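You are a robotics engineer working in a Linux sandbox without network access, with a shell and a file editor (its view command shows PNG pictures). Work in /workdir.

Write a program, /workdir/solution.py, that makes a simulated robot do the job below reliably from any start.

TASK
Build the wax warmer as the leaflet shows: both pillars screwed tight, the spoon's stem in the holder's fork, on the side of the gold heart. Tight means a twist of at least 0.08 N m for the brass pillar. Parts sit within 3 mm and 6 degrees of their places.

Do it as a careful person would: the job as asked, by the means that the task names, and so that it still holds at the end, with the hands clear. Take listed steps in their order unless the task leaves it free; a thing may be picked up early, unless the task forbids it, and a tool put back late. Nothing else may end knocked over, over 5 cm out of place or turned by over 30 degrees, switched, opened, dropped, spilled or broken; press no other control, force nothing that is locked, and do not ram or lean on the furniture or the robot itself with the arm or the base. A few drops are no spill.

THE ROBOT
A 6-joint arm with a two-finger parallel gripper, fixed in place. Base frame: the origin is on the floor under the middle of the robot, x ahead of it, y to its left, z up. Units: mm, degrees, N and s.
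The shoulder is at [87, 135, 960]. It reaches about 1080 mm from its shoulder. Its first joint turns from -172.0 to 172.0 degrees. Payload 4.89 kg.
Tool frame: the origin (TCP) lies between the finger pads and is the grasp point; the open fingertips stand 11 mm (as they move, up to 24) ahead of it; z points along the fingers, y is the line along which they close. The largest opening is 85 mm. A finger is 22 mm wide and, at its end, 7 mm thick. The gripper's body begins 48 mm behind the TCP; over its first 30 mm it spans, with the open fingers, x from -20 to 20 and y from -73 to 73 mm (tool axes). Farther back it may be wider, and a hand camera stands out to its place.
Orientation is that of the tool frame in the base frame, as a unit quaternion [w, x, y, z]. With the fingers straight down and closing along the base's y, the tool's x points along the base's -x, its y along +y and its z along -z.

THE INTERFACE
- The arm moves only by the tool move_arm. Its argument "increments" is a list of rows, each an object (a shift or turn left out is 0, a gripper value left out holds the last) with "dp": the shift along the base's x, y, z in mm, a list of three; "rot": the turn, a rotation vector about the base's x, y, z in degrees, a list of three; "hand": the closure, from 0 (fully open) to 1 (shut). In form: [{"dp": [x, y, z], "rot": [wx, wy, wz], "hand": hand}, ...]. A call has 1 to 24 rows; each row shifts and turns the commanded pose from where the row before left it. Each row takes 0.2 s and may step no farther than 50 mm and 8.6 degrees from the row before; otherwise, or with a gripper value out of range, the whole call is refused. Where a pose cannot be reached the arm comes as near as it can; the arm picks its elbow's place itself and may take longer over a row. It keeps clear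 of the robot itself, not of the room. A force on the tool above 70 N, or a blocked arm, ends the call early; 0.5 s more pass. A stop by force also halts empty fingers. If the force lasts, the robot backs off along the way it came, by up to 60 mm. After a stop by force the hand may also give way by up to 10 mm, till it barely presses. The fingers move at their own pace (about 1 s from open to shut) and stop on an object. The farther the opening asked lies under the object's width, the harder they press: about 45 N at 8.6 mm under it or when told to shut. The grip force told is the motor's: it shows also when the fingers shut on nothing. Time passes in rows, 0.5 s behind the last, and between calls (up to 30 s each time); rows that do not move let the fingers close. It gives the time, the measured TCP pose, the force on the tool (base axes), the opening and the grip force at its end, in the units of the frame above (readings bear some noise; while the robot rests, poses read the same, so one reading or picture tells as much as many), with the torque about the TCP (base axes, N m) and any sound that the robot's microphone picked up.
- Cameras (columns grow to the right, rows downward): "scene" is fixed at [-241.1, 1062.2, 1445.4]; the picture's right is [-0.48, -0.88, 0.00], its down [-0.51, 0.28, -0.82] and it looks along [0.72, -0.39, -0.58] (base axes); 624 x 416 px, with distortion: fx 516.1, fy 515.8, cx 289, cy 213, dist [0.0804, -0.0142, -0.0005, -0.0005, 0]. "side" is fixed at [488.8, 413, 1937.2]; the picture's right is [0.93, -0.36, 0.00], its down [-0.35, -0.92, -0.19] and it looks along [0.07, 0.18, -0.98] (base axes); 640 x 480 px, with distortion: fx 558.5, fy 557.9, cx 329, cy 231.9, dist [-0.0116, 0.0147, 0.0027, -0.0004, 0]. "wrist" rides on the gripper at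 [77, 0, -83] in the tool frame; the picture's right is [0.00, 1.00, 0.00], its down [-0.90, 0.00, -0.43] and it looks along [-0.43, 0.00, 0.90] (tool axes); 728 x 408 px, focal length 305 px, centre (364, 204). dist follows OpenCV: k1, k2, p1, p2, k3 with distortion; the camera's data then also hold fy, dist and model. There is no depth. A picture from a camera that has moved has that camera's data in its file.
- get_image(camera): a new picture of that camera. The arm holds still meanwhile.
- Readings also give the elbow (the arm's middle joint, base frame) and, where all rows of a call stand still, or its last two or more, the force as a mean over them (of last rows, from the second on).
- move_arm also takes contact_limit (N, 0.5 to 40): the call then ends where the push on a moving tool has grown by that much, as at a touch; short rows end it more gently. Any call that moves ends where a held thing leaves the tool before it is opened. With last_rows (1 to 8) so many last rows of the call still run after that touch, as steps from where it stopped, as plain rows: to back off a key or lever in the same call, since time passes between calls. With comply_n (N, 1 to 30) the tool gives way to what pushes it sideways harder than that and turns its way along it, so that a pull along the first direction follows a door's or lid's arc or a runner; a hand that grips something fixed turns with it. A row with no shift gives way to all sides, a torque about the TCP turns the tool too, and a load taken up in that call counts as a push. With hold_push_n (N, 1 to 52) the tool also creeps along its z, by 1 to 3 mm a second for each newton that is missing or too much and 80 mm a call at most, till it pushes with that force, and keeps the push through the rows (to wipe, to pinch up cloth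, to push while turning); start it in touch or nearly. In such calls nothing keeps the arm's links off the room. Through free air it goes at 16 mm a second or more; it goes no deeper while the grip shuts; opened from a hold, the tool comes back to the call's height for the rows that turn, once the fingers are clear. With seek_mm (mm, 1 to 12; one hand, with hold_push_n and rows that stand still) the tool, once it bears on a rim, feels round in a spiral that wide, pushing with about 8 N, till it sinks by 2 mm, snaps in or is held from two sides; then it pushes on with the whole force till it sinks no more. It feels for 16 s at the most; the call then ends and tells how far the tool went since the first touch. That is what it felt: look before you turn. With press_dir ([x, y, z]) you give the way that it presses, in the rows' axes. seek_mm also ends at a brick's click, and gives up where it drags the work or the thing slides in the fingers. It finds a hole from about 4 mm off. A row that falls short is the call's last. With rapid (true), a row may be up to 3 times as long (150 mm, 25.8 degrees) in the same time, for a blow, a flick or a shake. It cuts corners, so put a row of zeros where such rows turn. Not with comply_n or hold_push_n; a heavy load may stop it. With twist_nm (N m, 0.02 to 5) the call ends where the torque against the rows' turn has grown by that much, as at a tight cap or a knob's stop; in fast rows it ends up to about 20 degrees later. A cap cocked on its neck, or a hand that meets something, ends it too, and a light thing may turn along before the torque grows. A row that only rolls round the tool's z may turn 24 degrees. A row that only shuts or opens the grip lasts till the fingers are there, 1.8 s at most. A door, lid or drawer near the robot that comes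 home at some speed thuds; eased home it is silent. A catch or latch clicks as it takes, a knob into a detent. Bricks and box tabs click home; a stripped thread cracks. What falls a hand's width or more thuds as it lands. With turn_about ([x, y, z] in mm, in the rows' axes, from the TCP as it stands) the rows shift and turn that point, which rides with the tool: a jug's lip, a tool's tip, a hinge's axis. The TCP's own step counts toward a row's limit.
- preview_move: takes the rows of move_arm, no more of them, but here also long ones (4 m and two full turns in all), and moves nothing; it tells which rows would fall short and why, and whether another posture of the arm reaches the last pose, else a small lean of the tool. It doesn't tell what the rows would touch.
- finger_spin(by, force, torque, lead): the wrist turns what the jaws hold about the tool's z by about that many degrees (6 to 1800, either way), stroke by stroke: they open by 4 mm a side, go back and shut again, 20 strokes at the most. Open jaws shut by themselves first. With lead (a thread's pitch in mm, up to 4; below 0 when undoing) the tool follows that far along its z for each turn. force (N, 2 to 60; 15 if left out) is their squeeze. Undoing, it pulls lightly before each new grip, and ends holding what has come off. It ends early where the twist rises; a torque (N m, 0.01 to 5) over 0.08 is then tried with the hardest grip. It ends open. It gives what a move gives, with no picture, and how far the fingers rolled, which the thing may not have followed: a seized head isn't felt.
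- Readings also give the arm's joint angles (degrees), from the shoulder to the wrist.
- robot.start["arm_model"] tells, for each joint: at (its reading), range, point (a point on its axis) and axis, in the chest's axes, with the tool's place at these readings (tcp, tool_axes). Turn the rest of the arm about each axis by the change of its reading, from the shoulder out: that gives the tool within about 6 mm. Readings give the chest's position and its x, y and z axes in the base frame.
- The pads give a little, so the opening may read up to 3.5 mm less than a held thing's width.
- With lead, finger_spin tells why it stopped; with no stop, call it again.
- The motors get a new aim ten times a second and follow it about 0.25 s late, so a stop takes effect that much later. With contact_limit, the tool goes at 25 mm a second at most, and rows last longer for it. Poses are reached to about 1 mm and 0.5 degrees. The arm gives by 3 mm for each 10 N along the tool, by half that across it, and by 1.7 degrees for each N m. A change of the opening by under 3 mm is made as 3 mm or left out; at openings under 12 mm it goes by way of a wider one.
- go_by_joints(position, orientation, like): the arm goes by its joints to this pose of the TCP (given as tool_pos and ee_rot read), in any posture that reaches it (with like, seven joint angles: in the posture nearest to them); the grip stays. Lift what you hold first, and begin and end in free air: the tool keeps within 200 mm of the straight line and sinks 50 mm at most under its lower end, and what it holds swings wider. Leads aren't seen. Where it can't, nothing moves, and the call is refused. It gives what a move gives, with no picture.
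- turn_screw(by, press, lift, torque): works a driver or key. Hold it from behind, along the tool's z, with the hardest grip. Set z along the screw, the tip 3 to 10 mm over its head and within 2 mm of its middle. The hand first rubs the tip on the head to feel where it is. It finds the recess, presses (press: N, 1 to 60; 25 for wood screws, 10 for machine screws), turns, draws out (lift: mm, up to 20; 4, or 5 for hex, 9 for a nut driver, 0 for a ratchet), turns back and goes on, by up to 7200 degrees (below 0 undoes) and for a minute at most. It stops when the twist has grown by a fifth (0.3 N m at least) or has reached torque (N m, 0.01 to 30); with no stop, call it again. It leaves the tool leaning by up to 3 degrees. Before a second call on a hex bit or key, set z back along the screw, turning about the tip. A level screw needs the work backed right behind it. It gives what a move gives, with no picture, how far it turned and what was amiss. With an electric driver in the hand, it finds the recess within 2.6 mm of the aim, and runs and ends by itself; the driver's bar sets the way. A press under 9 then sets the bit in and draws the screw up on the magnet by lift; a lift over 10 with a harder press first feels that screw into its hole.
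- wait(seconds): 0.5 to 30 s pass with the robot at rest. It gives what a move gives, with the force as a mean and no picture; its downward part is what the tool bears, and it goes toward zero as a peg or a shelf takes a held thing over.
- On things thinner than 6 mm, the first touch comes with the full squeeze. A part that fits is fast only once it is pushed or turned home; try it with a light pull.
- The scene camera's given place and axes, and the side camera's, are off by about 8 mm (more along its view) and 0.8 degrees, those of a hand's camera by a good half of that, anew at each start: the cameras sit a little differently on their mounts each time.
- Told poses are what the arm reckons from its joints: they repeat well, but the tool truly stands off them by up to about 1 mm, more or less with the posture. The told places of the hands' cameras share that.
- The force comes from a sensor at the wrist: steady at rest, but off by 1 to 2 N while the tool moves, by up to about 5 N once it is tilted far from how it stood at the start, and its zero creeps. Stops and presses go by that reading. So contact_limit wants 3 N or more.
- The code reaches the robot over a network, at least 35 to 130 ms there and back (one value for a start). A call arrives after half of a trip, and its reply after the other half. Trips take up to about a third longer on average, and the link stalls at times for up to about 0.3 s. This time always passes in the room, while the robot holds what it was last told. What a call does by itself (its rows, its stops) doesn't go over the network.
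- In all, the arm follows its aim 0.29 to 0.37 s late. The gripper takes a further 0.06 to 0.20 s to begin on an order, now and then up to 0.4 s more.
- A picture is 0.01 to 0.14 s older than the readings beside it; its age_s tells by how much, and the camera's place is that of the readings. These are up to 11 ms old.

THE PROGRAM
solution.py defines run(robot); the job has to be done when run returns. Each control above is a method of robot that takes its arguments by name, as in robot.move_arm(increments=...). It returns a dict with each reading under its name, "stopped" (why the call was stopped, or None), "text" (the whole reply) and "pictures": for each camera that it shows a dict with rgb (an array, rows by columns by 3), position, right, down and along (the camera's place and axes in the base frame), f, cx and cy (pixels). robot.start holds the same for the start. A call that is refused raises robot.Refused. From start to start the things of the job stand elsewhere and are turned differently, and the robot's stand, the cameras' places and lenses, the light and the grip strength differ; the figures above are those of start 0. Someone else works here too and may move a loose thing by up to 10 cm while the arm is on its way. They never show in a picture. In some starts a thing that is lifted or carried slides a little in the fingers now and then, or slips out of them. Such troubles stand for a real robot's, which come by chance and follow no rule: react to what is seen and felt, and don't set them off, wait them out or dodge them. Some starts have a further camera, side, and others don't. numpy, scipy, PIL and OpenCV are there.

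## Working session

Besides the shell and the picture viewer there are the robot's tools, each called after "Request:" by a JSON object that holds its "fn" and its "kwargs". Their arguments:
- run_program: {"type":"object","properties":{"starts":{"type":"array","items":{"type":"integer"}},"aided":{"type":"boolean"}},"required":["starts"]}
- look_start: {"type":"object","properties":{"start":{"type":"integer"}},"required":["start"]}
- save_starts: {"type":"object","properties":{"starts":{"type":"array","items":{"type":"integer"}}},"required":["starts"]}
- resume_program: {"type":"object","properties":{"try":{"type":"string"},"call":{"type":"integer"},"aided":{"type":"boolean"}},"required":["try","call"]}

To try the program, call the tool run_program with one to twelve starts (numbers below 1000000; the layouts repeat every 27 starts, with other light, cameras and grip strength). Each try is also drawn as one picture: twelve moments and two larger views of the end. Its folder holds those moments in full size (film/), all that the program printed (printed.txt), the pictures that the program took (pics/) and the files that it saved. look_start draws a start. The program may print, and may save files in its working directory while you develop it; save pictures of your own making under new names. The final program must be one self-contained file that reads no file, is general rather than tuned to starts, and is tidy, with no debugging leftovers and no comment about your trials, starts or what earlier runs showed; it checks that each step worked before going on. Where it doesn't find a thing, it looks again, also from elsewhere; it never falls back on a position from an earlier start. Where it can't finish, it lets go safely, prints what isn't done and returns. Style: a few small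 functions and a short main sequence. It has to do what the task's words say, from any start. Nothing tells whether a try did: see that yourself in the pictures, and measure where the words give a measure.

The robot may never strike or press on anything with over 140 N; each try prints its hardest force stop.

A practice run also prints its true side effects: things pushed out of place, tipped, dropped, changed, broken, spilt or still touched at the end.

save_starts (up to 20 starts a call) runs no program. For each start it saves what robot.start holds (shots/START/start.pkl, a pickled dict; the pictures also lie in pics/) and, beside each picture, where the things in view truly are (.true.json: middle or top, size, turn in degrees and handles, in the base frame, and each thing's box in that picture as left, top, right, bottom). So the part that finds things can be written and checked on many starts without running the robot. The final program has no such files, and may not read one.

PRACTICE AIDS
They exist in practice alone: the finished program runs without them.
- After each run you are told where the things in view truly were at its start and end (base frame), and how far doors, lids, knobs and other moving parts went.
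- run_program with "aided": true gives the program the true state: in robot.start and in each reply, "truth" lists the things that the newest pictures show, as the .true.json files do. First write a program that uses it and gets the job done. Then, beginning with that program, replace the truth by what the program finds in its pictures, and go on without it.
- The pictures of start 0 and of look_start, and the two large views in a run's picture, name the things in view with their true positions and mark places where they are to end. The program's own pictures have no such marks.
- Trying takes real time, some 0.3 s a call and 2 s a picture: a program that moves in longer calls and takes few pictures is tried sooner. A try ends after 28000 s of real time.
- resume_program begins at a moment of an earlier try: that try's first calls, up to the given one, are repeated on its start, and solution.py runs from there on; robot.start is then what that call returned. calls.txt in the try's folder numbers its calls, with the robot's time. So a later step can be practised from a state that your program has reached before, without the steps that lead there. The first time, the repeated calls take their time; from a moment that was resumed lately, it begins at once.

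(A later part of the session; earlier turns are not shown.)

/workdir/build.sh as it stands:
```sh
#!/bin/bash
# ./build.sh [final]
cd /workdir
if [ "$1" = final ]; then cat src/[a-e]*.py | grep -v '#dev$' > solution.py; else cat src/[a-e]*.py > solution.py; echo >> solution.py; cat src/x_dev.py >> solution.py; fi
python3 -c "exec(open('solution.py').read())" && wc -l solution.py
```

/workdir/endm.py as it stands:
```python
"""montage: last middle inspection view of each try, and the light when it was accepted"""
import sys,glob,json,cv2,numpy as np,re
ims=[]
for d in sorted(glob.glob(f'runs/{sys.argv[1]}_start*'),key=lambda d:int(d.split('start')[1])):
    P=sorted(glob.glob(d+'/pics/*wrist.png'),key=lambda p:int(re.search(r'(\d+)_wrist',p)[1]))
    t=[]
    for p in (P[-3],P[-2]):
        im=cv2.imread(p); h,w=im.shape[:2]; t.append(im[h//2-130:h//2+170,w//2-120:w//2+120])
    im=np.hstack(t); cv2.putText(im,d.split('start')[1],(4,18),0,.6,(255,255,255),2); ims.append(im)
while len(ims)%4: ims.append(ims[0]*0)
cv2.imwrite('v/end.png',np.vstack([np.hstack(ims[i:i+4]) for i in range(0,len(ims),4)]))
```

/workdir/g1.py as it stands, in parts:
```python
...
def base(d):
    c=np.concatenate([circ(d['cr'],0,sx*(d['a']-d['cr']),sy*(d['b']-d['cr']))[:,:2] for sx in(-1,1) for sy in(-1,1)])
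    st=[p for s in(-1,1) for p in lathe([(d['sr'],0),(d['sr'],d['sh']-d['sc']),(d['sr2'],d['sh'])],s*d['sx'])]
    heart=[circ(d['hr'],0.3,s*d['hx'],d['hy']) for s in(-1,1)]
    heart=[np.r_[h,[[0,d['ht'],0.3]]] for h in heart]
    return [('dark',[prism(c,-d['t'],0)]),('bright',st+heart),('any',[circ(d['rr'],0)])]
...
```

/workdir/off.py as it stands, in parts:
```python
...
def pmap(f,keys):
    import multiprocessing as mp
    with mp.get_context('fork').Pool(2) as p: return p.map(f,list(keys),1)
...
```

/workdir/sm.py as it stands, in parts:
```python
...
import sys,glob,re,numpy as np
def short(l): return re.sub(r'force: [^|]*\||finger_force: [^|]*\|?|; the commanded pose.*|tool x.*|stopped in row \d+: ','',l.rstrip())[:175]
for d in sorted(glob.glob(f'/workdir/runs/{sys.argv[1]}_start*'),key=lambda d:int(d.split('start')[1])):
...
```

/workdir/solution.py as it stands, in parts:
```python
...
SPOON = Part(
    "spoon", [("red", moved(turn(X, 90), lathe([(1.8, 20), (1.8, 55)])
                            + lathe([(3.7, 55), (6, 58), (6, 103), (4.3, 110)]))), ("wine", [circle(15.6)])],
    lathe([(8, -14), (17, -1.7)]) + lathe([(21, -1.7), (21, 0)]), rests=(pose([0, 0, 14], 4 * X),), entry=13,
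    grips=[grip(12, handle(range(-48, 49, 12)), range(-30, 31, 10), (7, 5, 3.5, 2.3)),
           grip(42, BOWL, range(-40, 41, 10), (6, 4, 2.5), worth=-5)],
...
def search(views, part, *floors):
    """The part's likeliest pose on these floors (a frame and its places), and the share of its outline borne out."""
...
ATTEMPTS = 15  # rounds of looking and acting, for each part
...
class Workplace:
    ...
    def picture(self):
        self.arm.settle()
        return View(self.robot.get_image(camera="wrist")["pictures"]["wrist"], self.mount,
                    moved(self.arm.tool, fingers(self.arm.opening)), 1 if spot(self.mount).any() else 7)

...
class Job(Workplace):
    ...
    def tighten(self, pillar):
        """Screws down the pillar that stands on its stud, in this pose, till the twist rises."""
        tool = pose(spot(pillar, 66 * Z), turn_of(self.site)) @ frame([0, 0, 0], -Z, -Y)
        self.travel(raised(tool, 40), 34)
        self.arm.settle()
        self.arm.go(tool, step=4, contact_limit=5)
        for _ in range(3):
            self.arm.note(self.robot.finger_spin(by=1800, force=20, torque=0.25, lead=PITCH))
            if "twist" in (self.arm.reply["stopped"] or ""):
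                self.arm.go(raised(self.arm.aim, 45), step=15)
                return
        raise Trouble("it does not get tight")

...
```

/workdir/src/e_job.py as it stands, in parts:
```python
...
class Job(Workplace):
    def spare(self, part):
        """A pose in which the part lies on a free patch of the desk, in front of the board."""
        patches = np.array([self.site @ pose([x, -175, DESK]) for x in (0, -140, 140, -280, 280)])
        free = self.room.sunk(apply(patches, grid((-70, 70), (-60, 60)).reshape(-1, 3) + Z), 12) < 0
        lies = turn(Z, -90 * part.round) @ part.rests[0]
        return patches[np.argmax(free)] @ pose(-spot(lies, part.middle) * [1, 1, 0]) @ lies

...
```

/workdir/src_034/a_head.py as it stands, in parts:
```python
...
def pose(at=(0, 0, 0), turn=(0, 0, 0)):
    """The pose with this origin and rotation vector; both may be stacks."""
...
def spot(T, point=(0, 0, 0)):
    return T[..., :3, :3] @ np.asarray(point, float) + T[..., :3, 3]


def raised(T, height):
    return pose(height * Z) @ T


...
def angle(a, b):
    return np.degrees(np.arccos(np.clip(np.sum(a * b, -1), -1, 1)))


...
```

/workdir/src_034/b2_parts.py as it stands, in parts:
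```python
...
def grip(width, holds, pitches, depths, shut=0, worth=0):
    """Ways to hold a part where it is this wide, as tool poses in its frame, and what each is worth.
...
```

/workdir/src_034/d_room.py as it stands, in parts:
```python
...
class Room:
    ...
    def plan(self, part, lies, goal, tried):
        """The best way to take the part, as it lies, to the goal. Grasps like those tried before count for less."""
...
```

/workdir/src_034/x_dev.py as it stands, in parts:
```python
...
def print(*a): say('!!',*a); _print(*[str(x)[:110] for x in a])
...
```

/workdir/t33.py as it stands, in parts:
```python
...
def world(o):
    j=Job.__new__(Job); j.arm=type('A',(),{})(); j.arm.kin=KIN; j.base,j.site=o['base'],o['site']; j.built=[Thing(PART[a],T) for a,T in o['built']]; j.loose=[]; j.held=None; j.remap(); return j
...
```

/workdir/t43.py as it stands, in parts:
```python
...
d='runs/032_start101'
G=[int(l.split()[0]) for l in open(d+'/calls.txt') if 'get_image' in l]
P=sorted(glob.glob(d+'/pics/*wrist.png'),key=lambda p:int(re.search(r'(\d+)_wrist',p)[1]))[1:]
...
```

View /workdir/v/c.png

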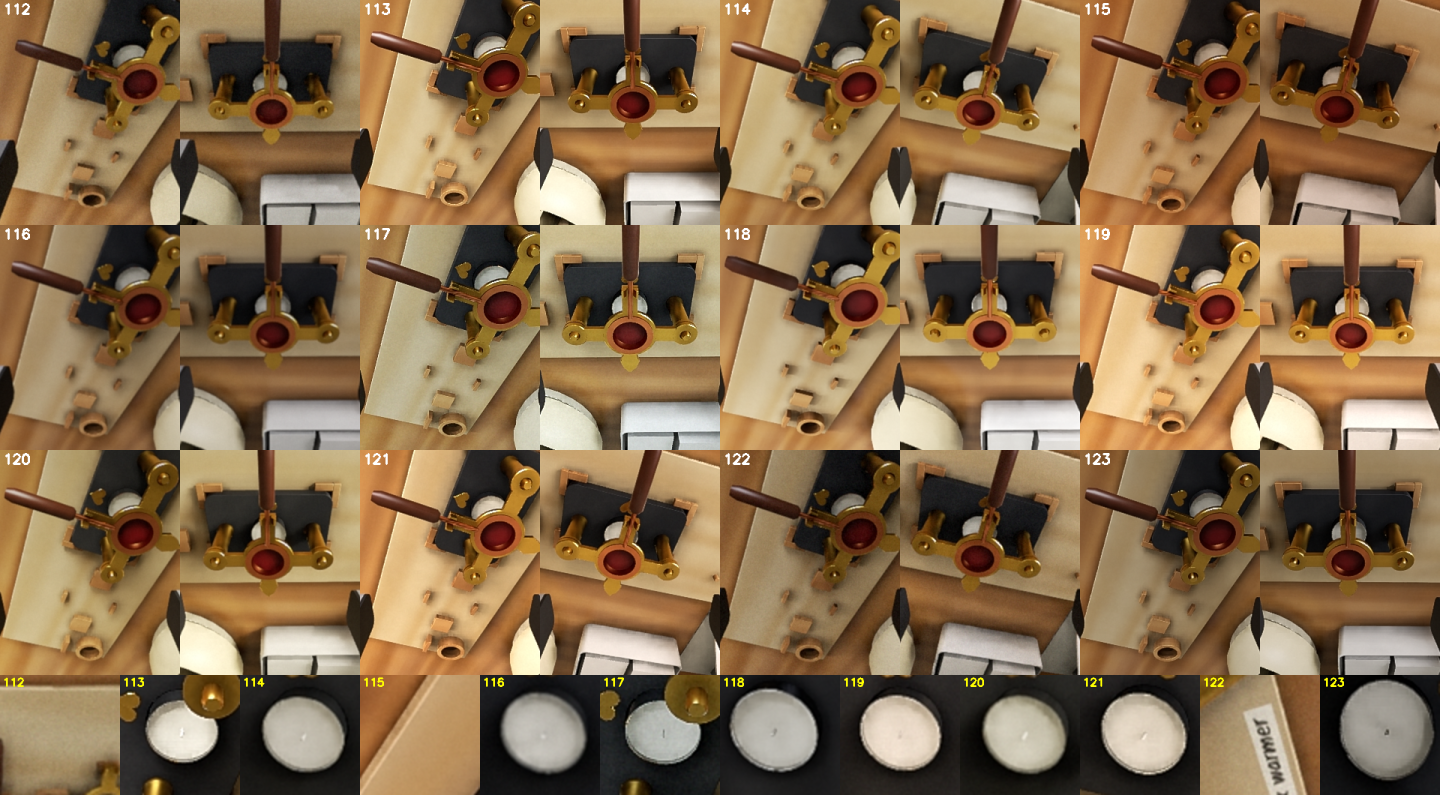

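Request:
{"fn": "run_program", "kwargs": {"starts": [124,125,126]}}

```text
start 124: the program ran to its end; ended at 758 s after 449 calls; force stops 0; side effects: none; picture: runs/035_start124/film.png
truly, at the start (base frame, mm): tea light middle [611.0, 789.0, 764.0], turned 50.0 degrees; brass spoon holder middle [667.0, 524.0, 771.0], turned 98.0 degrees; copper melting spoon middle [791.0, 446.0, 757.0], turned -70.0 degrees; brass pillar middle [375.0, 829.0, 769.0], turned -6.0 degrees; brass pillar middle [428.0, 631.0, 760.0], turned -142.0 degrees
truly, at the end (base frame, mm): tea light middle [563.0, 690.0, 778.0], turned 24.0 degrees; brass spoon holder middle [561.0, 687.0, 836.0], turned -45.0 degrees; copper melting spoon middle [532.0, 658.0, 833.0], turned -44.0 degrees; brass pillar middle [527.0, 725.0, 808.0], turned -172.0 degrees; brass pillar middle [598.0, 654.0, 808.0], turned 170.0 degrees; iron warmer base middle [562.0, 689.0, 772.0], turned -45.0 degrees; wax warmer board middle [562.0, 689.0, 762.0], turned -45.0 degrees; glitter jar middle [829.0, 694.0, 806.0], turned -45.0 degrees; ink dauber middle [806.0, 779.0, 809.0], turned -45.0 degrees; desk middle drawer middle [511.0, 634.0, 641.0], slid to 0.0 (shut 0.0, open 330.0); memo block middle [735.0, 906.0, 780.0], turned -45.0 degrees; memo block middle [680.0, 960.0, 785.0], turned -45.0 degrees; note tray middle [707.0, 933.0, 777.0], turned -45.0 degrees; paint bottle middle [868.0, 842.0, 828.0], turned -45.0 degrees; paint bottle middle [914.0, 672.0, 828.0], turned -45.0 degrees; tool carousel turntable middle [891.0, 757.0, 800.0], turned to -0.0 degrees (shut 0.0, open 360.0)
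truly, parts that move: desk middle drawer slides from 0 (shut) to 330 (open) mm: 0 at the start, 0 to 0 on the way, 0 at the end; tool carousel turntable turns from 0 (shut) to 360 (open) degrees: -0 at the start, -0 to -0 on the way, -0 at the end; desk top right drawer slides from 0 (shut) to 330 (open) mm: 0 at the start, 0 to 0 on the way, 0 at the end; desk top left drawer slides from 0 (shut) to 330 (open) mm: 0 at the start, 0 to 0 on the way, 0 at the end
The wax warmer is built.

start 125: the program ran to its end; ended at 775 s after 422 calls; force stops 0; side effects: none; picture: runs/035_start125/film.png
truly, at the start (base frame, mm): tea light middle [461.0, 528.0, 767.0], turned 2.0 degrees; brass spoon holder middle [681.0, 473.0, 773.0], turned 128.0 degrees; copper melting spoon middle [802.0, 343.0, 757.0], turned 29.0 degrees; brass pillar middle [327.0, 686.0, 769.0], turned 166.0 degrees; brass pillar middle [419.0, 660.0, 769.0], turned 164.0 degrees; iron warmer base middle [527.0, 584.0, 772.0], turned -45.0 degrees; wax warmer board middle [527.0, 584.0, 762.0], turned -45.0 degrees
truly, at the end (base frame, mm): tea light middle [527.0, 583.0, 778.0], turned -112.0 degrees; brass spoon holder middle [525.0, 582.0, 836.0], turned -45.0 degrees; copper melting spoon middle [496.0, 552.0, 833.0], turned -45.0 degrees; brass pillar middle [492.0, 619.0, 808.0], turned 101.0 degrees; brass pillar middle [562.0, 548.0, 808.0], turned -48.0 degrees; iron warmer base middle [527.0, 583.0, 772.0], turned -45.0 degrees; wax warmer board middle [527.0, 584.0, 762.0], turned -45.0 degrees; glitter jar middle [793.0, 589.0, 806.0], turned -45.0 degrees; ink dauber middle [770.0, 674.0, 809.0], turned -45.0 degrees; memo block middle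 [699.0, 800.0, 780.0], turned -45.0 degrees; memo block middle [645.0, 854.0, 785.0], turned -45.0 degrees; note tray middle [671.0, 828.0, 777.0], turned -45.0 degrees; paint bottle middle [833.0, 736.0, 828.0], turned -45.0 degrees; paint bottle middle [878.0, 566.0, 828.0], turned -45.0 degrees; tool carousel turntable middle [855.0, 651.0, 800.0], turned to -0.0 degrees (shut 0.0, open 360.0)
truly, parts that move: tool carousel turntable turns from 0 (shut) to 360 (open) degrees: -0 at the start, -0 to -0 on the way, -0 at the end; desk top left drawer slides from 0 (shut) to 330 (open) mm: 0 at the start, 0 to 0 on the way, 0 at the end
The wax warmer is built.

start 126: the program ran to its end; ended at 1684 s after 1271 calls; force stops 0; side effects: none; picture: runs/035_start126/film.png
truly, at the start (base frame, mm): tea light middle [606.0, 518.0, 767.0], turned -110.0 degrees; brass spoon holder middle [721.0, 465.0, 771.0], turned 43.0 degrees; copper melting spoon middle [897.0, 439.0, 759.0], turned 124.0 degrees; brass pillar middle [492.0, 718.0, 769.0], turned 29.0 degrees; brass pillar middle [500.0, 659.0, 769.0], turned -50.0 degrees
truly, at the end (base frame, mm): tea light middle [633.0, 619.0, 778.0], turned 161.0 degrees; brass spoon holder middle [631.0, 617.0, 836.0], turned -45.0 degrees; copper melting spoon middle [897.0, 439.0, 759.0], turned 125.0 degrees; brass pillar middle [598.0, 654.0, 808.0], turned -114.0 degrees; brass pillar middle [668.0, 583.0, 808.0], turned 150.0 degrees; paint bottle middle [984.0, 601.0, 828.0], turned -45.0 degrees; gel pen middle [1072.0, 532.0, 826.0], turned -46.0 degrees; glitter jar middle [899.0, 624.0, 806.0], turned -45.0 degrees; gel pen middle [1075.0, 557.0, 826.0], turned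 -46.0 degrees; gel pen middle [1103.0, 513.0, 826.0], turned -44.0 degrees; gel pen middle [1096.0, 570.0, 826.0], turned -44.0 degrees; gel pen middle [1124.0, 526.0, 826.0], turned -46.0 degrees; pen cup middle [1099.0, 541.0, 805.0], turned -45.0 degrees; gel pen middle [1127.0, 551.0, 826.0], turned -46.0 degrees; tape runner middle [1123.0, 434.0, 766.0], turned 35.0 degrees; tool carousel turntable middle [961.0, 686.0, 800.0], turned to -0.0 degrees (shut 0.0, open 360.0)
truly, parts that move: desk middle drawer slides from 0 (shut) to 330 (open) mm: 0 at the start, 0 to 0 on the way, 0 at the end; tool carousel turntable turns from 0 (shut) to 360 (open) degrees: -0 at the start, -0 to -0 on the way, -0 at the end; desk top left drawer slides from 0 (shut) to 330 (open) mm: 0 at the start, 0 to 0 on the way, 0 at the end
The pillar: stopped in row 12: the held thing left the tool; the commanded pose is now the measured one.
The pillar: it slipped or caught as it was lifted.
The pillar: stopped in row 11: the held thing left the tool; the commanded pose is now the measured one.
The spoon: there is no room for the hand.
The spoon: there is no room for the hand.
The spoon: there is no room for the hand.
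The spoon: there is no room for the hand.
The spoon: there is no room for the hand.
The spoon: there is no room for the hand.
The spoon: there is no room for the hand.
The spoon: there is no room for the hand.
The spoon: there is no room for the hand.
The spoon: there is no room for the hand.
The spoon: there is no room for the hand.
The spoon: there is no room for the hand.
The spoon: there is no room for the hand.
The spoon: there is no room for the hand.
The spoon: there is no room for the hand.
Not done: spoon (the spoon will not go into its place).
```

```bash
cd /workdir && cmp solution.py final_034.py && echo same && python3 endm.py 035 && python3 - <<'EOF'
import cv2,numpy as np,glob,re
ims=[]
for d in ['runs/034_start%d'%s for s in (112,115,122)]+['runs/035_start%d'%s for s in (124,125,126)]:
    L=open(d+'/calls.txt').readlines(); G=[int(l.split()[0]) for l in L if 'get_image' in l]
    spin=[int(l.split()[0]) for l in L if 'finger_spin' in l][0]
    P=sorted(glob.glob(d+'/pics/*wrist.png'),key=lambda p:int(re.search(r'(\d+)_wrist',p)[1]))[1:]
    im=cv2.imread(P[[k for k,n in enumerate(G) if n>spin][1]]); h,w=im.shape[:2]
    f=cv2.blur(np.float32(im).min(2)-np.ptp(np.float32(im),axis=2)*1.5,(35,35))[h//2-130:h//2+40,w//2-130:w//2+130]
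    y,x=np.unravel_index(f.argmax(),f.shape); y+=h//2-130; x+=w//2-130
    t=cv2.resize(im[y-40:y+40,x-40:x+40],None,fx=3,fy=3,interpolation=cv2.INTER_CUBIC); cv2.putText(t,d[-3:],(4,18),0,.6,(0,255,255),2); ims.append(t)
cv2.imwrite('v/c.png',np.vstack([cv2.imread('v/end.png')[:300,:1440],np.hstack(ims)]))
EOF
```

```text
same
```

View /workdir/v/c.png

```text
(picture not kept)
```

```bash
cd /workdir; ls -d runs/*_start18 runs/*_start45 2>/dev/null; ./build.sh && cat >> solution.py <<'EOF'

_install=Job.install
def install(job,part,place,guess=None):
    global ATTEMPTS
    if part is SPOON: ATTEMPTS=3
    _install(job,part,place,guess)
Job.install=install
EOF
```

```text
runs/013_start18
runs/021_start18
runs/022_start18
1170 solution.py
```

Request:
{"fn": "run_program", "kwargs": {"starts": [18], "aided": true}}

```text
start 18: the program ran to its end; ended at 782 s after 490 calls; force stops 0; side effects: none; picture: runs/036_start18/film.png
truly, at the start (base frame, mm): tea light middle [607.0, 518.0, 767.0], turned -110.0 degrees; brass spoon holder middle [721.0, 464.0, 771.0], turned 43.0 degrees; copper melting spoon middle [897.0, 439.0, 759.0], turned 124.0 degrees; brass pillar middle [492.0, 718.0, 769.0], turned 29.0 degrees; brass pillar middle [501.0, 659.0, 769.0], turned -50.0 degrees
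truly, at the end (base frame, mm): tea light middle [633.0, 619.0, 778.0], turned 174.0 degrees; brass spoon holder middle [631.0, 617.0, 836.0], turned -44.0 degrees; copper melting spoon middle [897.0, 439.0, 759.0], turned 125.0 degrees; brass pillar middle [597.0, 654.0, 808.0], turned -164.0 degrees; brass pillar middle [668.0, 583.0, 808.0], turned 121.0 degrees; paint bottle middle [984.0, 601.0, 828.0], turned -45.0 degrees; gel pen middle [1072.0, 531.0, 826.0], turned -46.0 degrees; glitter jar middle [899.0, 624.0, 806.0], turned -45.0 degrees; gel pen middle [1075.0, 556.0, 826.0], turned -46.0 degrees; gel pen middle [1103.0, 512.0, 826.0], turned -44.0 degrees; gel pen middle [1096.0, 570.0, 826.0], turned -44.0 degrees; gel pen middle [1124.0, 526.0, 826.0], turned -46.0 degrees; pen cup middle [1100.0, 541.0, 805.0], turned -45.0 degrees; gel pen middle [1127.0, 551.0, 826.0], turned -46.0 degrees; tape runner middle [1123.0, 433.0, 766.0], turned 35.0 degrees; tool carousel turntable middle [962.0, 686.0, 800.0], turned to -0.0 degrees (shut 0.0, open 360.0)
truly, parts that move: desk middle drawer slides from 0 (shut) to 330 (open) mm: 0 at the start, 0 to 0 on the way, 0 at the end; tool carousel turntable turns from 0 (shut) to 360 (open) degrees: -0 at the start, -0 to -0 on the way, -0 at the end; desk top left drawer slides from 0 (shut) to 330 (open) mm: 0 at the start, 0 to 0 on the way, 0 at the end
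The spoon: there is no room for the hand.
The spoon: there is no room for the hand.
The spoon: there is no room for the hand.
Not done: spoon (the spoon will not go into its place).
calls 490 pics 100
```

```bash
cd /workdir && cp final_034.py solution.py; awk '/\] spoon 0$/{f=1} f' runs/036_start18/log.txt | grep -E 'inspect|fallen|!!|plan|laid|survey spoon' | sed -E 's/force: [^|]*\|//' | cut -c1-170
```

```text
[376/p75]   survey spoon 0.83 e[-1.1  0.3  1.2] tilt 39/42
[388/p78]   inspect spoon 0.90 e[-0.9  0.1  1.3] tilt 42/42 d[312.6  14.8  -7.8] r[ 61.6   5.  161.6] mark 1.00
[388/p78] !! The spoon: there is no room for the hand.
[404/p81]   inspect spoon 0.17 e[-283.1  148.8   71.2] tilt 16/42 d[ 4.   8.9 46.2] r[-16.1  -3.7   6.8] mark 0.16
[404/p81]   fallen spoon 0.04 e[-347.1   32.9  142. ] tilt 110/42 d[  19.  -195.1  111.7] r[123.4 -64.3  95.4]
[424/p86]   survey spoon 0.81 e[-0.5  0.2  0.8] tilt 41/42
[436/p89]   inspect spoon 0.91 e[-1.   0.2  1. ] tilt 42/42 d[312.5  14.9  -8.1] r[ 61.7   5.  161.6] mark 1.00
[436/p89] !! The spoon: there is no room for the hand.
[452/p92]   inspect spoon 0.17 e[-288.4  145.2   78.5] tilt 12/42 d[-0.2  2.7 57.5] r[-11.5   2.8  10.4] mark 0.36
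[452/p92]   fallen spoon 0.02 e[-347.7   37.5  142. ] tilt 50/42 d[  15.2 -193.8  116.4] r[ 51.8 -39.6 133.6]
[472/p97]   survey spoon 0.75 e[-0.7  0.2 -0.2] tilt 41/42
[484/p100]   inspect spoon 0.88 e[-0.8  0.2  0.7] tilt 42/42 d[312.6  14.9  -8.9] r[ 61.6   4.2 161.9] mark 1.00
[484/p100] !! The spoon: there is no room for the hand.
[488/p100] !! Not done: spoon (the spoon will not go into its place).
```

```bash
cd /workdir; for r in 021_start18 022_start18; do awk '/\] spoon 0$/{f=1} f' runs/$r/log.txt | grep -E 'inspect|!!|plan|laid' | sed -E 's/force: [^|]*\|//' | cut -c1-150 | head -5; done; cat > t46.py <<'EOF'
from t33 import *
o=PV('036_start18',78).o; j=world(o); goal=j.base@pose([0,0,61.7])
T0=o['base']@pose([312.6,14.8,-7.8],[61.6,5.,161.6])
def d(T,p): return 'none' if p.grasp is None else 'w%.0f width %g open %g lean %.0f'%(p.worth,p.grip.width,p.opening,angle((T@p.grasp)[:3,2],-Z))
def one(k):
    rng=np.random.default_rng(k); m=spot(T0,SPOON.middle); T=pose(m+rng.normal(0,.7,3)*(k>0),rng.normal(0,1.2,3)*(k>0))@pose(-m)@T0
    return ' | '.join(d(T,p) for p in (j.room.plan(SPOON,T,goal,[]),j.room.plan(SPOON,T,j.spare(SPOON),[]),j.room.plan(SPOON,T,raised(T,100),[]),j.room.plan(SPOON.fallen,T,raised(T,100),[]),j.room.plan(SPOON.fallen,T,raised(T,40),[])))
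print('goal | spare | ordinary up100 | fallen up100 | fallen up40')
for l in pmap(one,range(8)): print(l)
EOF
python3 t46.py
```

```text
goal | spare | ordinary up100 | fallen up100 | fallen up40
w10 width 12 open 17 lean 15 | w14 width 42 open 53 lean 24 | w21 width 42 open 53 lean 24 | none | none
none | w20 width 42 open 53 lean 27 | w21 width 42 open 53 lean 22 | w12 width 42 open 53 lean 22 | w12 width 42 open 53 lean 22
none | w20 width 42 open 53 lean 29 | w22 width 42 open 53 lean 21 | w14 width 42 open 53 lean 21 | w14 width 42 open 53 lean 21
w14 width 12 open 17 lean 15 | w20 width 42 open 53 lean 27 | w21 width 42 open 53 lean 23 | w14 width 42 open 53 lean 23 | w14 width 42 open 53 lean 23
w24 width 12 open 23 lean 23 | w8 width 42 open 53 lean 25 | w21 width 12 open 23 lean 31 | w15 width 12 open 23 lean 28 | w15 width 12 open 23 lean 28
w10 width 12 open 17 lean 15 | w15 width 42 open 47 lean 29 | w21 width 42 open 53 lean 25 | none | none
none | w8 width 42 open 53 lean 24 | w20 width 42 open 53 lean 24 | none | none
w10 width 12 open 17 lean 15 | w19 width 42 open 53 lean 27 | w19 width 42 open 53 lean 23 | w8 width 42 open 53 lean 23 | w8 width 42 open 53 lean 23
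```

```bash
cd /workdir; ls; cat src/e_job.py
```

```text
build.sh
cal.pkl
coarse.pkl
crop.py
cs.py
cues.pkl
ed.py
endm.py
final_032.py
final_034.py
fine.pkl
flip_test.txt
ft.py
g1.py
g2.py
g3.py
g4.py
geo.py
gt.pkl
knock_test.txt
lib_explore.py
lights.pkl
ln.sh
mont.py
off.py
pics
runs
shots
sm.py
solution.py
src
src_019
src_022
src_026
src_027
src_028
src_031
src_034
start0
t1.py
t10.py
t11.py
t12.py
t13.py
t14.py
t15.py
t16.py
t17.py
t18.py
t19.py
t2.py
t20.py
t21.py
t22.py
t23.py
t24.py
t25.py
t26.py
t27.py
t28.py
t29.py
t3.py
t30.py
t31.py
t32.py
t33.py
t34.py
t35.py
t36.py
t37.py
t38.py
t39.py
t4.py
t40.py
t41.py
t42.py
t43.py
t44.py
t45.py
t46.py
t5.out
t5.py
t6.py
t7.py
t8.py
t9.py
under_test.txt
v
wick.py
# ---------------------------------------------------------------- looking about

ATTEMPTS = 15  # rounds of looking and acting, for each part
Thing = namedtuple("Thing", "part lies")
EVERYWHERE, NEARBY = grid((-480, 520), (-310, 260)), grid((-140, 140), (-140, 140))


def pieces_of(things):
    return [piece for part, lies in things for piece in moved(lies, part.pieces)]


def tidied(part, lies):
    """The pose with a round part's x axis pointing down, or away from the robot where the part stands upright."""
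    return frame(spot(lies), lies[:3, 2], spot(lies) * [1, 1, 0] / 4000 - Z) if part.round else lies


def upright(part, lies):
    """Whether the part has its upper side up, if it has one."""
    return part.mark is None or angle(lies[:3, 2], Z) < 40


def apart(part, lies, goal):
    """How far the part is from the goal, in mm and in degrees."""
    swing = angle(lies[:3, 2], goal[:3, 2]) if part.round else norm(turn_of(lies @ inv(goal)))
    return np.array([norm(spot(lies, part.middle) - spot(goal, part.middle)), swing])


class Workplace:
    """Knows where the base and the parts are, and moves the hand among them."""

    def __init__(self, robot, missing):
        self.robot, self.arm, self.mount = robot, Arm(robot), pose()
        self.missing, self.built, self.loose, self.held = list(missing), [], [], None
        scene = View(robot.start["pictures"]["scene"]).camera
        middle = spot(scene) + scene[:3, 2] * (BASE_HEIGHT - scene[2, 3]) / scene[2, 2]
        self.set_base(frame(middle, Z, np.cross(middle, Z)))

    def set_base(self, base):
        base = frame(spot(base), Z, base[:3, 0])
        self.built = [Thing(part, base @ inv(self.base) @ lies) for part, lies in self.built]
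        self.base, self.site = base, base @ turn(Z, 180 * (base[:3, 1] @ spot(base) < 0))
        self.remap()

    def remap(self, *more):
        fixed = moved(self.site, STANDS + BACKDROP + BASE.pieces)
        self.room = Room(self.arm.kin, self.site, fixed + pieces_of([*self.built, *self.loose, *more]))

    def travel(self, goal, opening=None):
        """Takes the hand, and what it holds, to the goal, over whatever stands in the way."""
        bulk = np.concatenate([hand(self.arm.opening), *pieces_of([self.held] if self.held else [])])
        path = self.arm.route(goal)
        lifts = maximum_filter1d(self.room.sunk(self.room.body(path, bulk)[0], 12) + 12, 3).clip(0)
        path = list(self.arm.kin.drawn_in([raised(tool, lift) for tool, lift in zip(path, lifts)]))
        up, down = path[:1] * 2 * int(lifts[0] > 0), [path[-1], goal] * int(lifts[-1] > 0)
        self.arm.go(*up, *path[1:], *down, opening=opening, step=20 if self.held else 45)

    def picture(self):
        self.arm.settle()
        return View(self.robot.get_image(camera="wrist")["pictures"]["wrist"], self.mount,
                    moved(self.arm.tool, fingers(self.arm.opening)), 1 if spot(self.mount).any() else 7)

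    def look(self, target, distance, yaw=0, pitch=25):
        """A picture of the target from about this far; with no yaw, from the robot's side."""
        tools = np.array([
            pose(target, turn_of(self.site)) @ turn(Z, 180 + yaw * share) @ turn(X, 188 - pitch - flatter)
            @ pose(-distance * farther * Z) @ turn(X, -8) @ inv(CAMERA)
            for flatter, farther, share in product((0, -10, 8, 16, 24, 32), (1, 1.25, 1.5), (1, 0.7, 0.4))])
        points, reached = self.room.body(tools, hand(OPEN))
        free = reached & (self.room.sunk(points, 12) < -12)
        if not free.any():
            raise Trouble("there is no room to look from")
        self.travel(tools[np.argmax(free)], OPEN)
        return self.picture()

    def overview(self, yaw=0):
        places = (-280, -110), (-100, 20), (0, -130), (120, 20), (280, -110)
        return [self.look(spot(self.site, [x, y, BOARD]), 380, yaw) for x, y in places]

    def spot_base(self, near):
        """The base's rough pose. Two pictures must agree on it, which rules out its prints on the leaflet."""
        views = [self.look(spot(near, side * X), 400) for side in (-90, 90)]
        for guess in islice(sightings(views, BASE, pose(), near, EVERYWHERE), 5):
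            (first, support), (second, more) = (best_fit([view], BASE, guess) for view in views)
            say('base first', support, more, spot(first), turn_of(first), apart(BASE, first, second))  #dev
            if min(support, more) > LIKELY and all(apart(BASE, first, second) < [30, 12]):
                return first if support > more else second
        raise Trouble("the base is not there")

    def calibrate(self):
        """Finds the base's exact pose and how the camera sits on the hand, from pictures all round the base."""
        ways = (100, 25), (45, 48), (0, 17), (-45, 48), (-100, 25)
        views = self.overview() + [self.look(spot(self.base), 200, *way) for way in ways]
        told = views[0].camera @ inv(self.mount)
        base, support = fit([view.cover(pieces_of(self.built)) for view in views], BASE, self.base,
                            reaches=(12, 10, 8, 6, 4, 3, 2, 2, 2), calibrate=True)
        if support < LIKELY:
            raise Trouble("the pictures of the base do not agree")
        self.mount = inv(told) @ views[0].camera
        self.set_base(base)
        say('base', support, spot(base), turn_of(base), 'mount', spot(self.mount), turn_of(self.mount), err(BASE, base))  #dev

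    def find_base(self):
        for near in [self.site @ pose([x, y, 0]) for x in (0, 250, -250) for y in (-80, -220)]:
            with suppress(Trouble):
                self.set_base(self.spot_base(near))
                return self.calibrate()
        raise Trouble("the base is nowhere to be seen")

    def sight_base(self, views, *things):
        """Corrects the base's pose from these pictures, if it shows round the things and what is built."""
        views = [view.cover(pieces_of([*self.built, *things]), 2) for view in views]
        base, support = fit(views, BASE, self.base, (0.3, 0.1), (5, 3, 2, 2))
        say('  base now', support, rel(self.base, base), err(BASE, base))  #dev
        if support > FAINT:
            self.set_base(base)

    def survey(self, yaw):
        """Notes the likeliest place of each part that is still missing, on the desk or fallen on the warmer."""
        views = [view.cover(pieces_of(self.built), 1) for view in self.overview(yaw)]
        support = fit(views, BASE, self.base, (0.3, 0.1), (3, 2))[1]  #dev
        say('  base in survey', support)  #dev
        if fit(views, BASE, self.base, (0.3, 0.1), (3, 2))[1] < FAINT:
            self.find_base()
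        views = [view.cover(moved(self.site, BACKDROP), 1) for view in views]
        floors = [(raised(self.site, z), places) for z, places in ((BOARD, EVERYWHERE), (20, NEARBY), (55, NEARBY))]
        self.loose = []
        for part in sorted(self.missing, key=[SPOON, HOLDER, LIGHT, PILLAR].index):
            lies, support = search(views, part, *floors)
            say('  survey', part.name, support, err(part, lies))  #dev
            if support > FAINT:
                self.loose.append(Thing(part, lies))
            if support > CLEAR:
                views = [view.cover(moved(lies, part.pieces), 1) for view in views]
        self.remap()

    def recognise(self, views, part, guess, doubt):
        """The part, or its fallen self, as these pictures show it near the guess; None if it isn't there."""
        lies, support = best_fit(views, part, guess)
        say('  inspect', part.name, support, err(part, lies), rel(self.base, lies), 'mark', float(marked(views, part, lies)))  #dev
        if not upright(part, lies):
            if support > SURE and marked(views, part, lies) > 0:
                return Thing(part.fallen, lies)
            support = 0
        if doubt and (support < CLEAR or marked(views, part, lies) < 0):
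            pillars = pieces_of(thing for thing in self.built if thing.part is PILLAR)
            floor = np.r_[spot(lies, part.middle)[:2], self.site[2, 3] + DESK]
            fallen, more = search_fallen([view.cover(pillars, 1) for view in views], part, floor)
            say('  fallen', part.name, more, err(part, fallen), rel(self.base, fallen))  #dev
            if more > max(support, CLEAR):
                if not upright(part, fallen):
                    return Thing(part.fallen, fallen)
                lies, support = best_fit(views, part, fallen)
        if support < part.enough:
            return None
        if doubt and marked(views, part, lies) < 0:
            return Thing(part.fallen, lies @ pose(part.top * Z, 180 * Y))
        return Thing(part, lies)

    def inspect(self, part, guess, attempt, doubt):
        """Like recognise, from new close pictures all round the guess. Attempts vary the view."""
        self.remap(Thing(part, guess))
        views = [self.look(spot(guess, part.middle), 195, yaw, 33) for yaw in (-70, 15 * (attempt % 3 - 1), 70)]
        thing = self.recognise(views, part, guess, doubt)
        if thing and norm(spot(thing.lies) - spot(self.base)) < 90:
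            self.sight_base(views, thing)
        return thing and Thing(thing.part, tidied(*thing))

    def find(self, part, guess, attempt, doubt):
        """Inspects the part: at the guess, or else wherever one of its kind lies. In doubt, it may have fallen over."""
        if guess is not None and (seen := self.inspect(part, guess, attempt, doubt)):
            aside = apart(part, seen.lies, guess)[0] > 70
            return aside and self.inspect(part, seen.lies, attempt, doubt) or seen
        self.survey((0, 40, -40)[attempt % 3])
        alike = [thing for thing in self.loose if thing.part is part]
        alike.sort(key=lambda thing: norm(spot(thing.lies) - spot(self.base)), reverse=attempt % 3 == 2)
        for thing in alike:
            if seen := self.inspect(*thing, attempt, doubt or attempt > 0):
                self.loose = [other for other in self.loose if other is not thing]
                return seen
        raise Trouble("it is nowhere to be seen")


# ---------------------------------------------------------------- handling the parts

class Job(Workplace):
    def spare(self, part):
        """A pose in which the part lies on a free patch of the desk, in front of the board."""
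        patches = np.array([self.site @ pose([x, -175, DESK]) for x in (0, -140, 140, -280, 280)])
        free = self.room.sunk(apply(patches, grid((-70, 70), (-60, 60)).reshape(-1, 3) + Z), 12) < 0
        lies = turn(Z, -90 * part.round) @ part.rests[0]
        return patches[np.argmax(free)] @ pose(-spot(lies, part.middle) * [1, 1, 0]) @ lies

    def take(self, part, lies, plan, tried):
        """Grips the part as planned, after a last look, and lifts it."""
        if plan.grasp is None:
            raise Trouble("there is no room for the hand")
        say('  plan', plan.worth, 'tilt', angle((lies @ plan.grasp)[:3, 2], -Z), angle(plan.grasp[:3, 2], -Z), 'open', plan.opening, 'grasp', spot(plan.grasp), 'tool x', plan.grasp[:3, 0])  #dev
        tried.append(plan.grasp)
        self.remap(Thing(part, lies))
        self.travel(backed(lies @ plan.grasp), plan.opening)
        now, support = fit([self.picture()], part, lies, (0.3, 0.3), (4, 3, 2, 2))
        say('  last look', support, rel(lies, now))  #dev
        if support < NOTHING or apart(part, now, lies)[0] > 3:
            raise Trouble("it has moved")
        tool = now @ plan.grasp
        if not self.arm.move(tool, step=4, contact_limit=6) and norm(spot(self.arm.tool) - spot(tool)) > 2.5:
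            raise Trouble("something is in the fingers' way")
        self.arm.grip(plan.grip.shut)
        say('  gripped', rel(tool, self.arm.tool), brief(self.arm.reply))  #dev
        if abs(self.arm.opening - plan.grip.width + 1) > 3.5:
            raise Trouble("the fingers did not close on it as they should")
        self.held = Thing(part, inv(plan.grasp))
        self.lift(tool)
        meddle(self, plan)  #dev

    def way_out(self, corners):
        """The shortest level shift that takes these corners out from under the holder, if that is built."""
        below = self.base[2, 3] + 40
        low, shifts = corners[corners[:, 2] < below] * [1, 1, 0] + below * Z, NEARBY[::2, ::2].reshape(-1, 3)
        if HOLDER in self.missing or not len(low):
            return np.zeros(3)
        return min(shifts[self.room.sunk(low + shifts[:, None], 4) < 0], key=norm, default=np.zeros(3))

    def lift(self, tool):
        """Raises what the hand has gripped till it is clear of all; if it catches, lowers it again and lets go."""
        self.remap()
        corners = apply(tool @ self.held.lies, self.held.part.corners)
        shift = self.way_out(corners)
        say('  way out', shift) if shift.any() else 0  #dev
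        height = max(self.room.sunk(corners[None] + shift, 2)[0] + 10, 30)
        path = [raised(tool, 15), pose(shift + 15 * Z) @ tool] * int(shift.any()) + [pose(shift + height * Z) @ tool]
        if not self.arm.move(*self.arm.kin.drawn_in(path), step=5, contact_limit=9):
            if self.arm.holds():
                self.arm.move(tool, step=5, contact_limit=9)
                self.let_go()
            raise Trouble("it slipped or caught as it was lifted")

    def sight_held(self, view):
        """Sees how the part sits in the fingers, where it may have slid or swung."""
        part, lies = self.held
        best = fit([view], part, self.arm.tool @ lies, (1, 2))
        if best[1] < SURE and part is not LIGHT:
            pads = pose((fingertip(self.arm.opening) - 5) * Z)
            guesses = [self.arm.tool @ pads @ turn(Y, swing) @ turn(X, roll) @ inv(pads) @ lies
                       for swing in range(-100, 101, 10) for roll in range(-60, 61, 30)]
            slid = max((fit([view], part, guess, (2, 6)) for guess in guesses), key=lambda found: found[1])
            best = slid if slid[1] > best[1] + 0.08 else best
        say('  in hand', best[1], rel(lies, inv(self.arm.tool) @ best[0]), 'prior', err(part, self.arm.tool @ lies), 'fit', err(part, best[0]))  #dev
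        if best[1] < FAINT:
            raise Trouble("it does not show in the fingers")
        self.held = Thing(part, inv(self.arm.tool) @ best[0])
        self.sight_base([view], Thing(part, best[0]))

    def line_up(self, goal):
        """Hovers with the held part squarely over the goal, and gives the tool's pose for the goal."""
        place, height = inv(self.base) @ goal, self.held.part.entry + 14
        for _ in range(3):
            self.travel(raised(goal @ inv(self.held.lies), height))
            self.sight_held(self.picture())
            goal = self.base @ place
            tool = goal @ inv(self.held.lies)
            if all(apart(self.held.part, self.arm.tool @ self.held.lies, raised(goal, height)) < [6, 5]):
                self.arm.go(raised(tool, height - 6), step=3, contact_limit=6)
                return tool
            if self.room.ease(raised(tool, 3)[None], hand(self.arm.opening))[0] == -np.inf:
                break
        raise Trouble("it has slid too far in the fingers")

    def seat(self, tool):
        """Lowers the held part into its seat; where it bears on a rim, lets it give way, and then feels round."""
        self.arm.move(raised(tool, -2), step=1, contact_limit=4)
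        say('  lowered', rel(tool, self.arm.tool, True), brief(self.arm.reply))  #dev
        for aid in ({"comply_n": 2}, {"seek_mm": 4}):
            if self.arm.tool[2, 3] > tool[2, 3] + 2 and self.held.part is not SPOON:  # a push would lever that out
                self.arm.press(**aid)
                say('  pressed' if 'comply_n' in aid else '  sought', rel(tool, self.arm.tool, True), brief(self.arm.reply))  #dev
        self.let_go()

    def lay_down(self, goal):
        """Lays the held part on the desk, as nearly in this pose as the hand allows, and gives its pose there."""
        part, lies = self.held
        level = goal @ inv(lies)
        yaws, tips = np.transpose(list(product(range(-135, 181, 45), range(-30, 181, 3))))
        tools = turn(Z, yaws) @ turn(unit(np.cross(level[:3, 2], -Z) + level[:3, 1] / 100), tips) @ level
        topple = -0.7 * tips[:, None] * tools[:, :3, 2]  # set down on its edge, it falls towards the hand
        tools[:, :3, 3] += spot(goal, part.middle) - spot(tools @ lies, part.middle) - topple
        tools[:, 2, 3] += self.site[2, 3] + DESK - apply(tools @ lies, part.corners)[..., 2].min(1)
        worth = self.room.ease(tools, hand(self.arm.opening)) - abs(tips) / 2 - abs(yaws) / 15
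        if worth.max() == -np.inf:
            raise Trouble("there is no room to lay it down")
        tool = tools[np.argmax(worth)]
        self.travel(raised(tool, 60))
        self.arm.move(raised(tool, -6), step=3, contact_limit=4)
        say('  laid down', yaws[np.argmax(worth)], tips[np.argmax(worth)], rel(tool, self.arm.tool, True), brief(self.arm.reply))  #dev
        self.let_go()
        return tool @ lies

    def let_go(self):
        self.arm.grip(min(self.arm.opening + RELEASE, OPEN))
        self.held = None
        self.arm.move(*self.arm.kin.drawn_in([backed(self.arm.aim)]), step=15)

    def free_hand(self):
        """After a mishap: sets down what the hand still holds, and draws back."""
        if self.arm.holds() and self.held:
            with suppress(Trouble):
                self.lay_down(self.spare(self.held.part))
                return
            if self.arm.holds():
                height = self.arm.aim[2, 3] - self.site[2, 3] - DESK
                self.arm.move(raised(self.arm.aim, -height), step=3, contact_limit=4)
        self.let_go()

    def rescue(self, part, lies, tried):
        """Takes a fallen part wherever the hand can, and lays it on the desk, as nearly upright as may be."""
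        self.remap()
        spare, plan = self.spare(part), self.room.plan(part, lies, raised(lies, 100), tried)
        self.take(part, lies, plan, tried)
        self.lay_down(spare)

    def bring(self, part, lies, goal, tried):
        """Puts the part at the goal or, if that is awkward, where it is easier to take. Gives its new pose if known."""
        self.remap()
        spare, plan, detour = self.spare(part), self.room.plan(part, lies, goal, tried), Plan()
        if plan.worth < 15 and norm(spot(lies) - spot(spare)) > 40:
            detour = self.room.plan(part, lies, spare, tried)
        if detour.worth > plan.worth:
            self.take(part, lies, detour, tried)
            return self.lay_down(detour.goal)
        if plan.grasp is None:
            return self.rescue(part.fallen, lies, tried)
        self.take(part, lies, plan, tried)
        self.seat(self.line_up(plan.goal))
        return goal

    def tighten(self, pillar):
        """Screws down the pillar that stands on its stud, in this pose, till the twist rises."""
        tool = pose(spot(pillar, 66 * Z), turn_of(self.site)) @ frame([0, 0, 0], -Z, -Y)
        self.travel(raised(tool, 40), 34)
        self.arm.settle()
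        self.arm.go(tool, step=4, contact_limit=5)
        for _ in range(3):
            self.arm.note(self.robot.finger_spin(by=1800, force=20, torque=0.25, lead=PITCH))
            say('  spun', rel(tool, self.arm.tool, True), brief(self.arm.reply))  #dev
            if "twist" in (self.arm.reply["stopped"] or ""):
                self.arm.go(raised(self.arm.aim, 45), step=15)
                return
        raise Trouble("it does not get tight")

    def recheck(self, loose):
        """Sees to it that the part built last is still in its place, for this loose thing may have fallen on it."""
        (part, lies), self.loose = self.built.pop(), [loose]
        self.missing.insert(0, part)
        self.install(part, spot(inv(self.base) @ lies), lies)
        self.loose = []

    def install(self, part, place, guess=None):
        """Works on the part till the pictures show it in its place, and a pillar is tight."""
        tried, tight, mishap = [], part is not PILLAR, False
        for attempt in range(ATTEMPTS):
            say(part.name, attempt)  #dev
            try:
                found, lies = self.find(part, guess, attempt, mishap or attempt > 1)
                perched = lies[2, 3] > self.base[2, 3] + 30
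                if found is SPOON and attempt > 0 and not perched:
                    self.recheck(Thing(part, lies))
                guess = goal = self.base @ pose(place)
                start = raised(goal, THREAD * (part is PILLAR))
                if found is part and tight and all(apart(part, lies, goal) < [2.5, 4.5]):
                    self.built.append(Thing(part, goal))
                    self.missing.remove(part)
                    return self.remap()
                if found is not part or part is SPOON and attempt > 1 and perched:
                    guess = self.rescue(part.fallen, lies, tried)
                elif part is PILLAR and all(apart(part, lies, start) < [9, 12]):
                    self.tighten(start)
                    tight = True
                else:
                    tight = part is not PILLAR
                    guess = self.bring(part, lies, start, tried)
            except (Trouble, self.robot.Refused) as trouble:
                print(f"The {part.name}: {trouble}.")
                mishap = True
                with suppress(Trouble, self.robot.Refused):
                    self.free_hand()
        raise Stuck(f"the {part.name} will not go into its place")


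STEPS = [(LIGHT, [0, 0, -5]), (PILLAR, [50, 0, 0]), (PILLAR, [-50, 0, 0]), (HOLDER, [0, 0, 55]), (SPOON, [0, 0, 61.7])]


def run(robot):
    robot = spy(robot)  #dev
    job = Job(robot, [part for part, _ in STEPS])
    try:
        job.find_base()
        for part, place in STEPS:
            job.install(part, place)
        print("The wax warmer is built.")
    except (Stuck, Trouble, robot.Refused) as trouble:
        print(f"Not done: {', '.join(part.name for part in job.missing)} ({trouble}).")
    with suppress(Trouble, robot.Refused):
        job.travel(raised(job.arm.aim, 80))
    summary()  #dev
```

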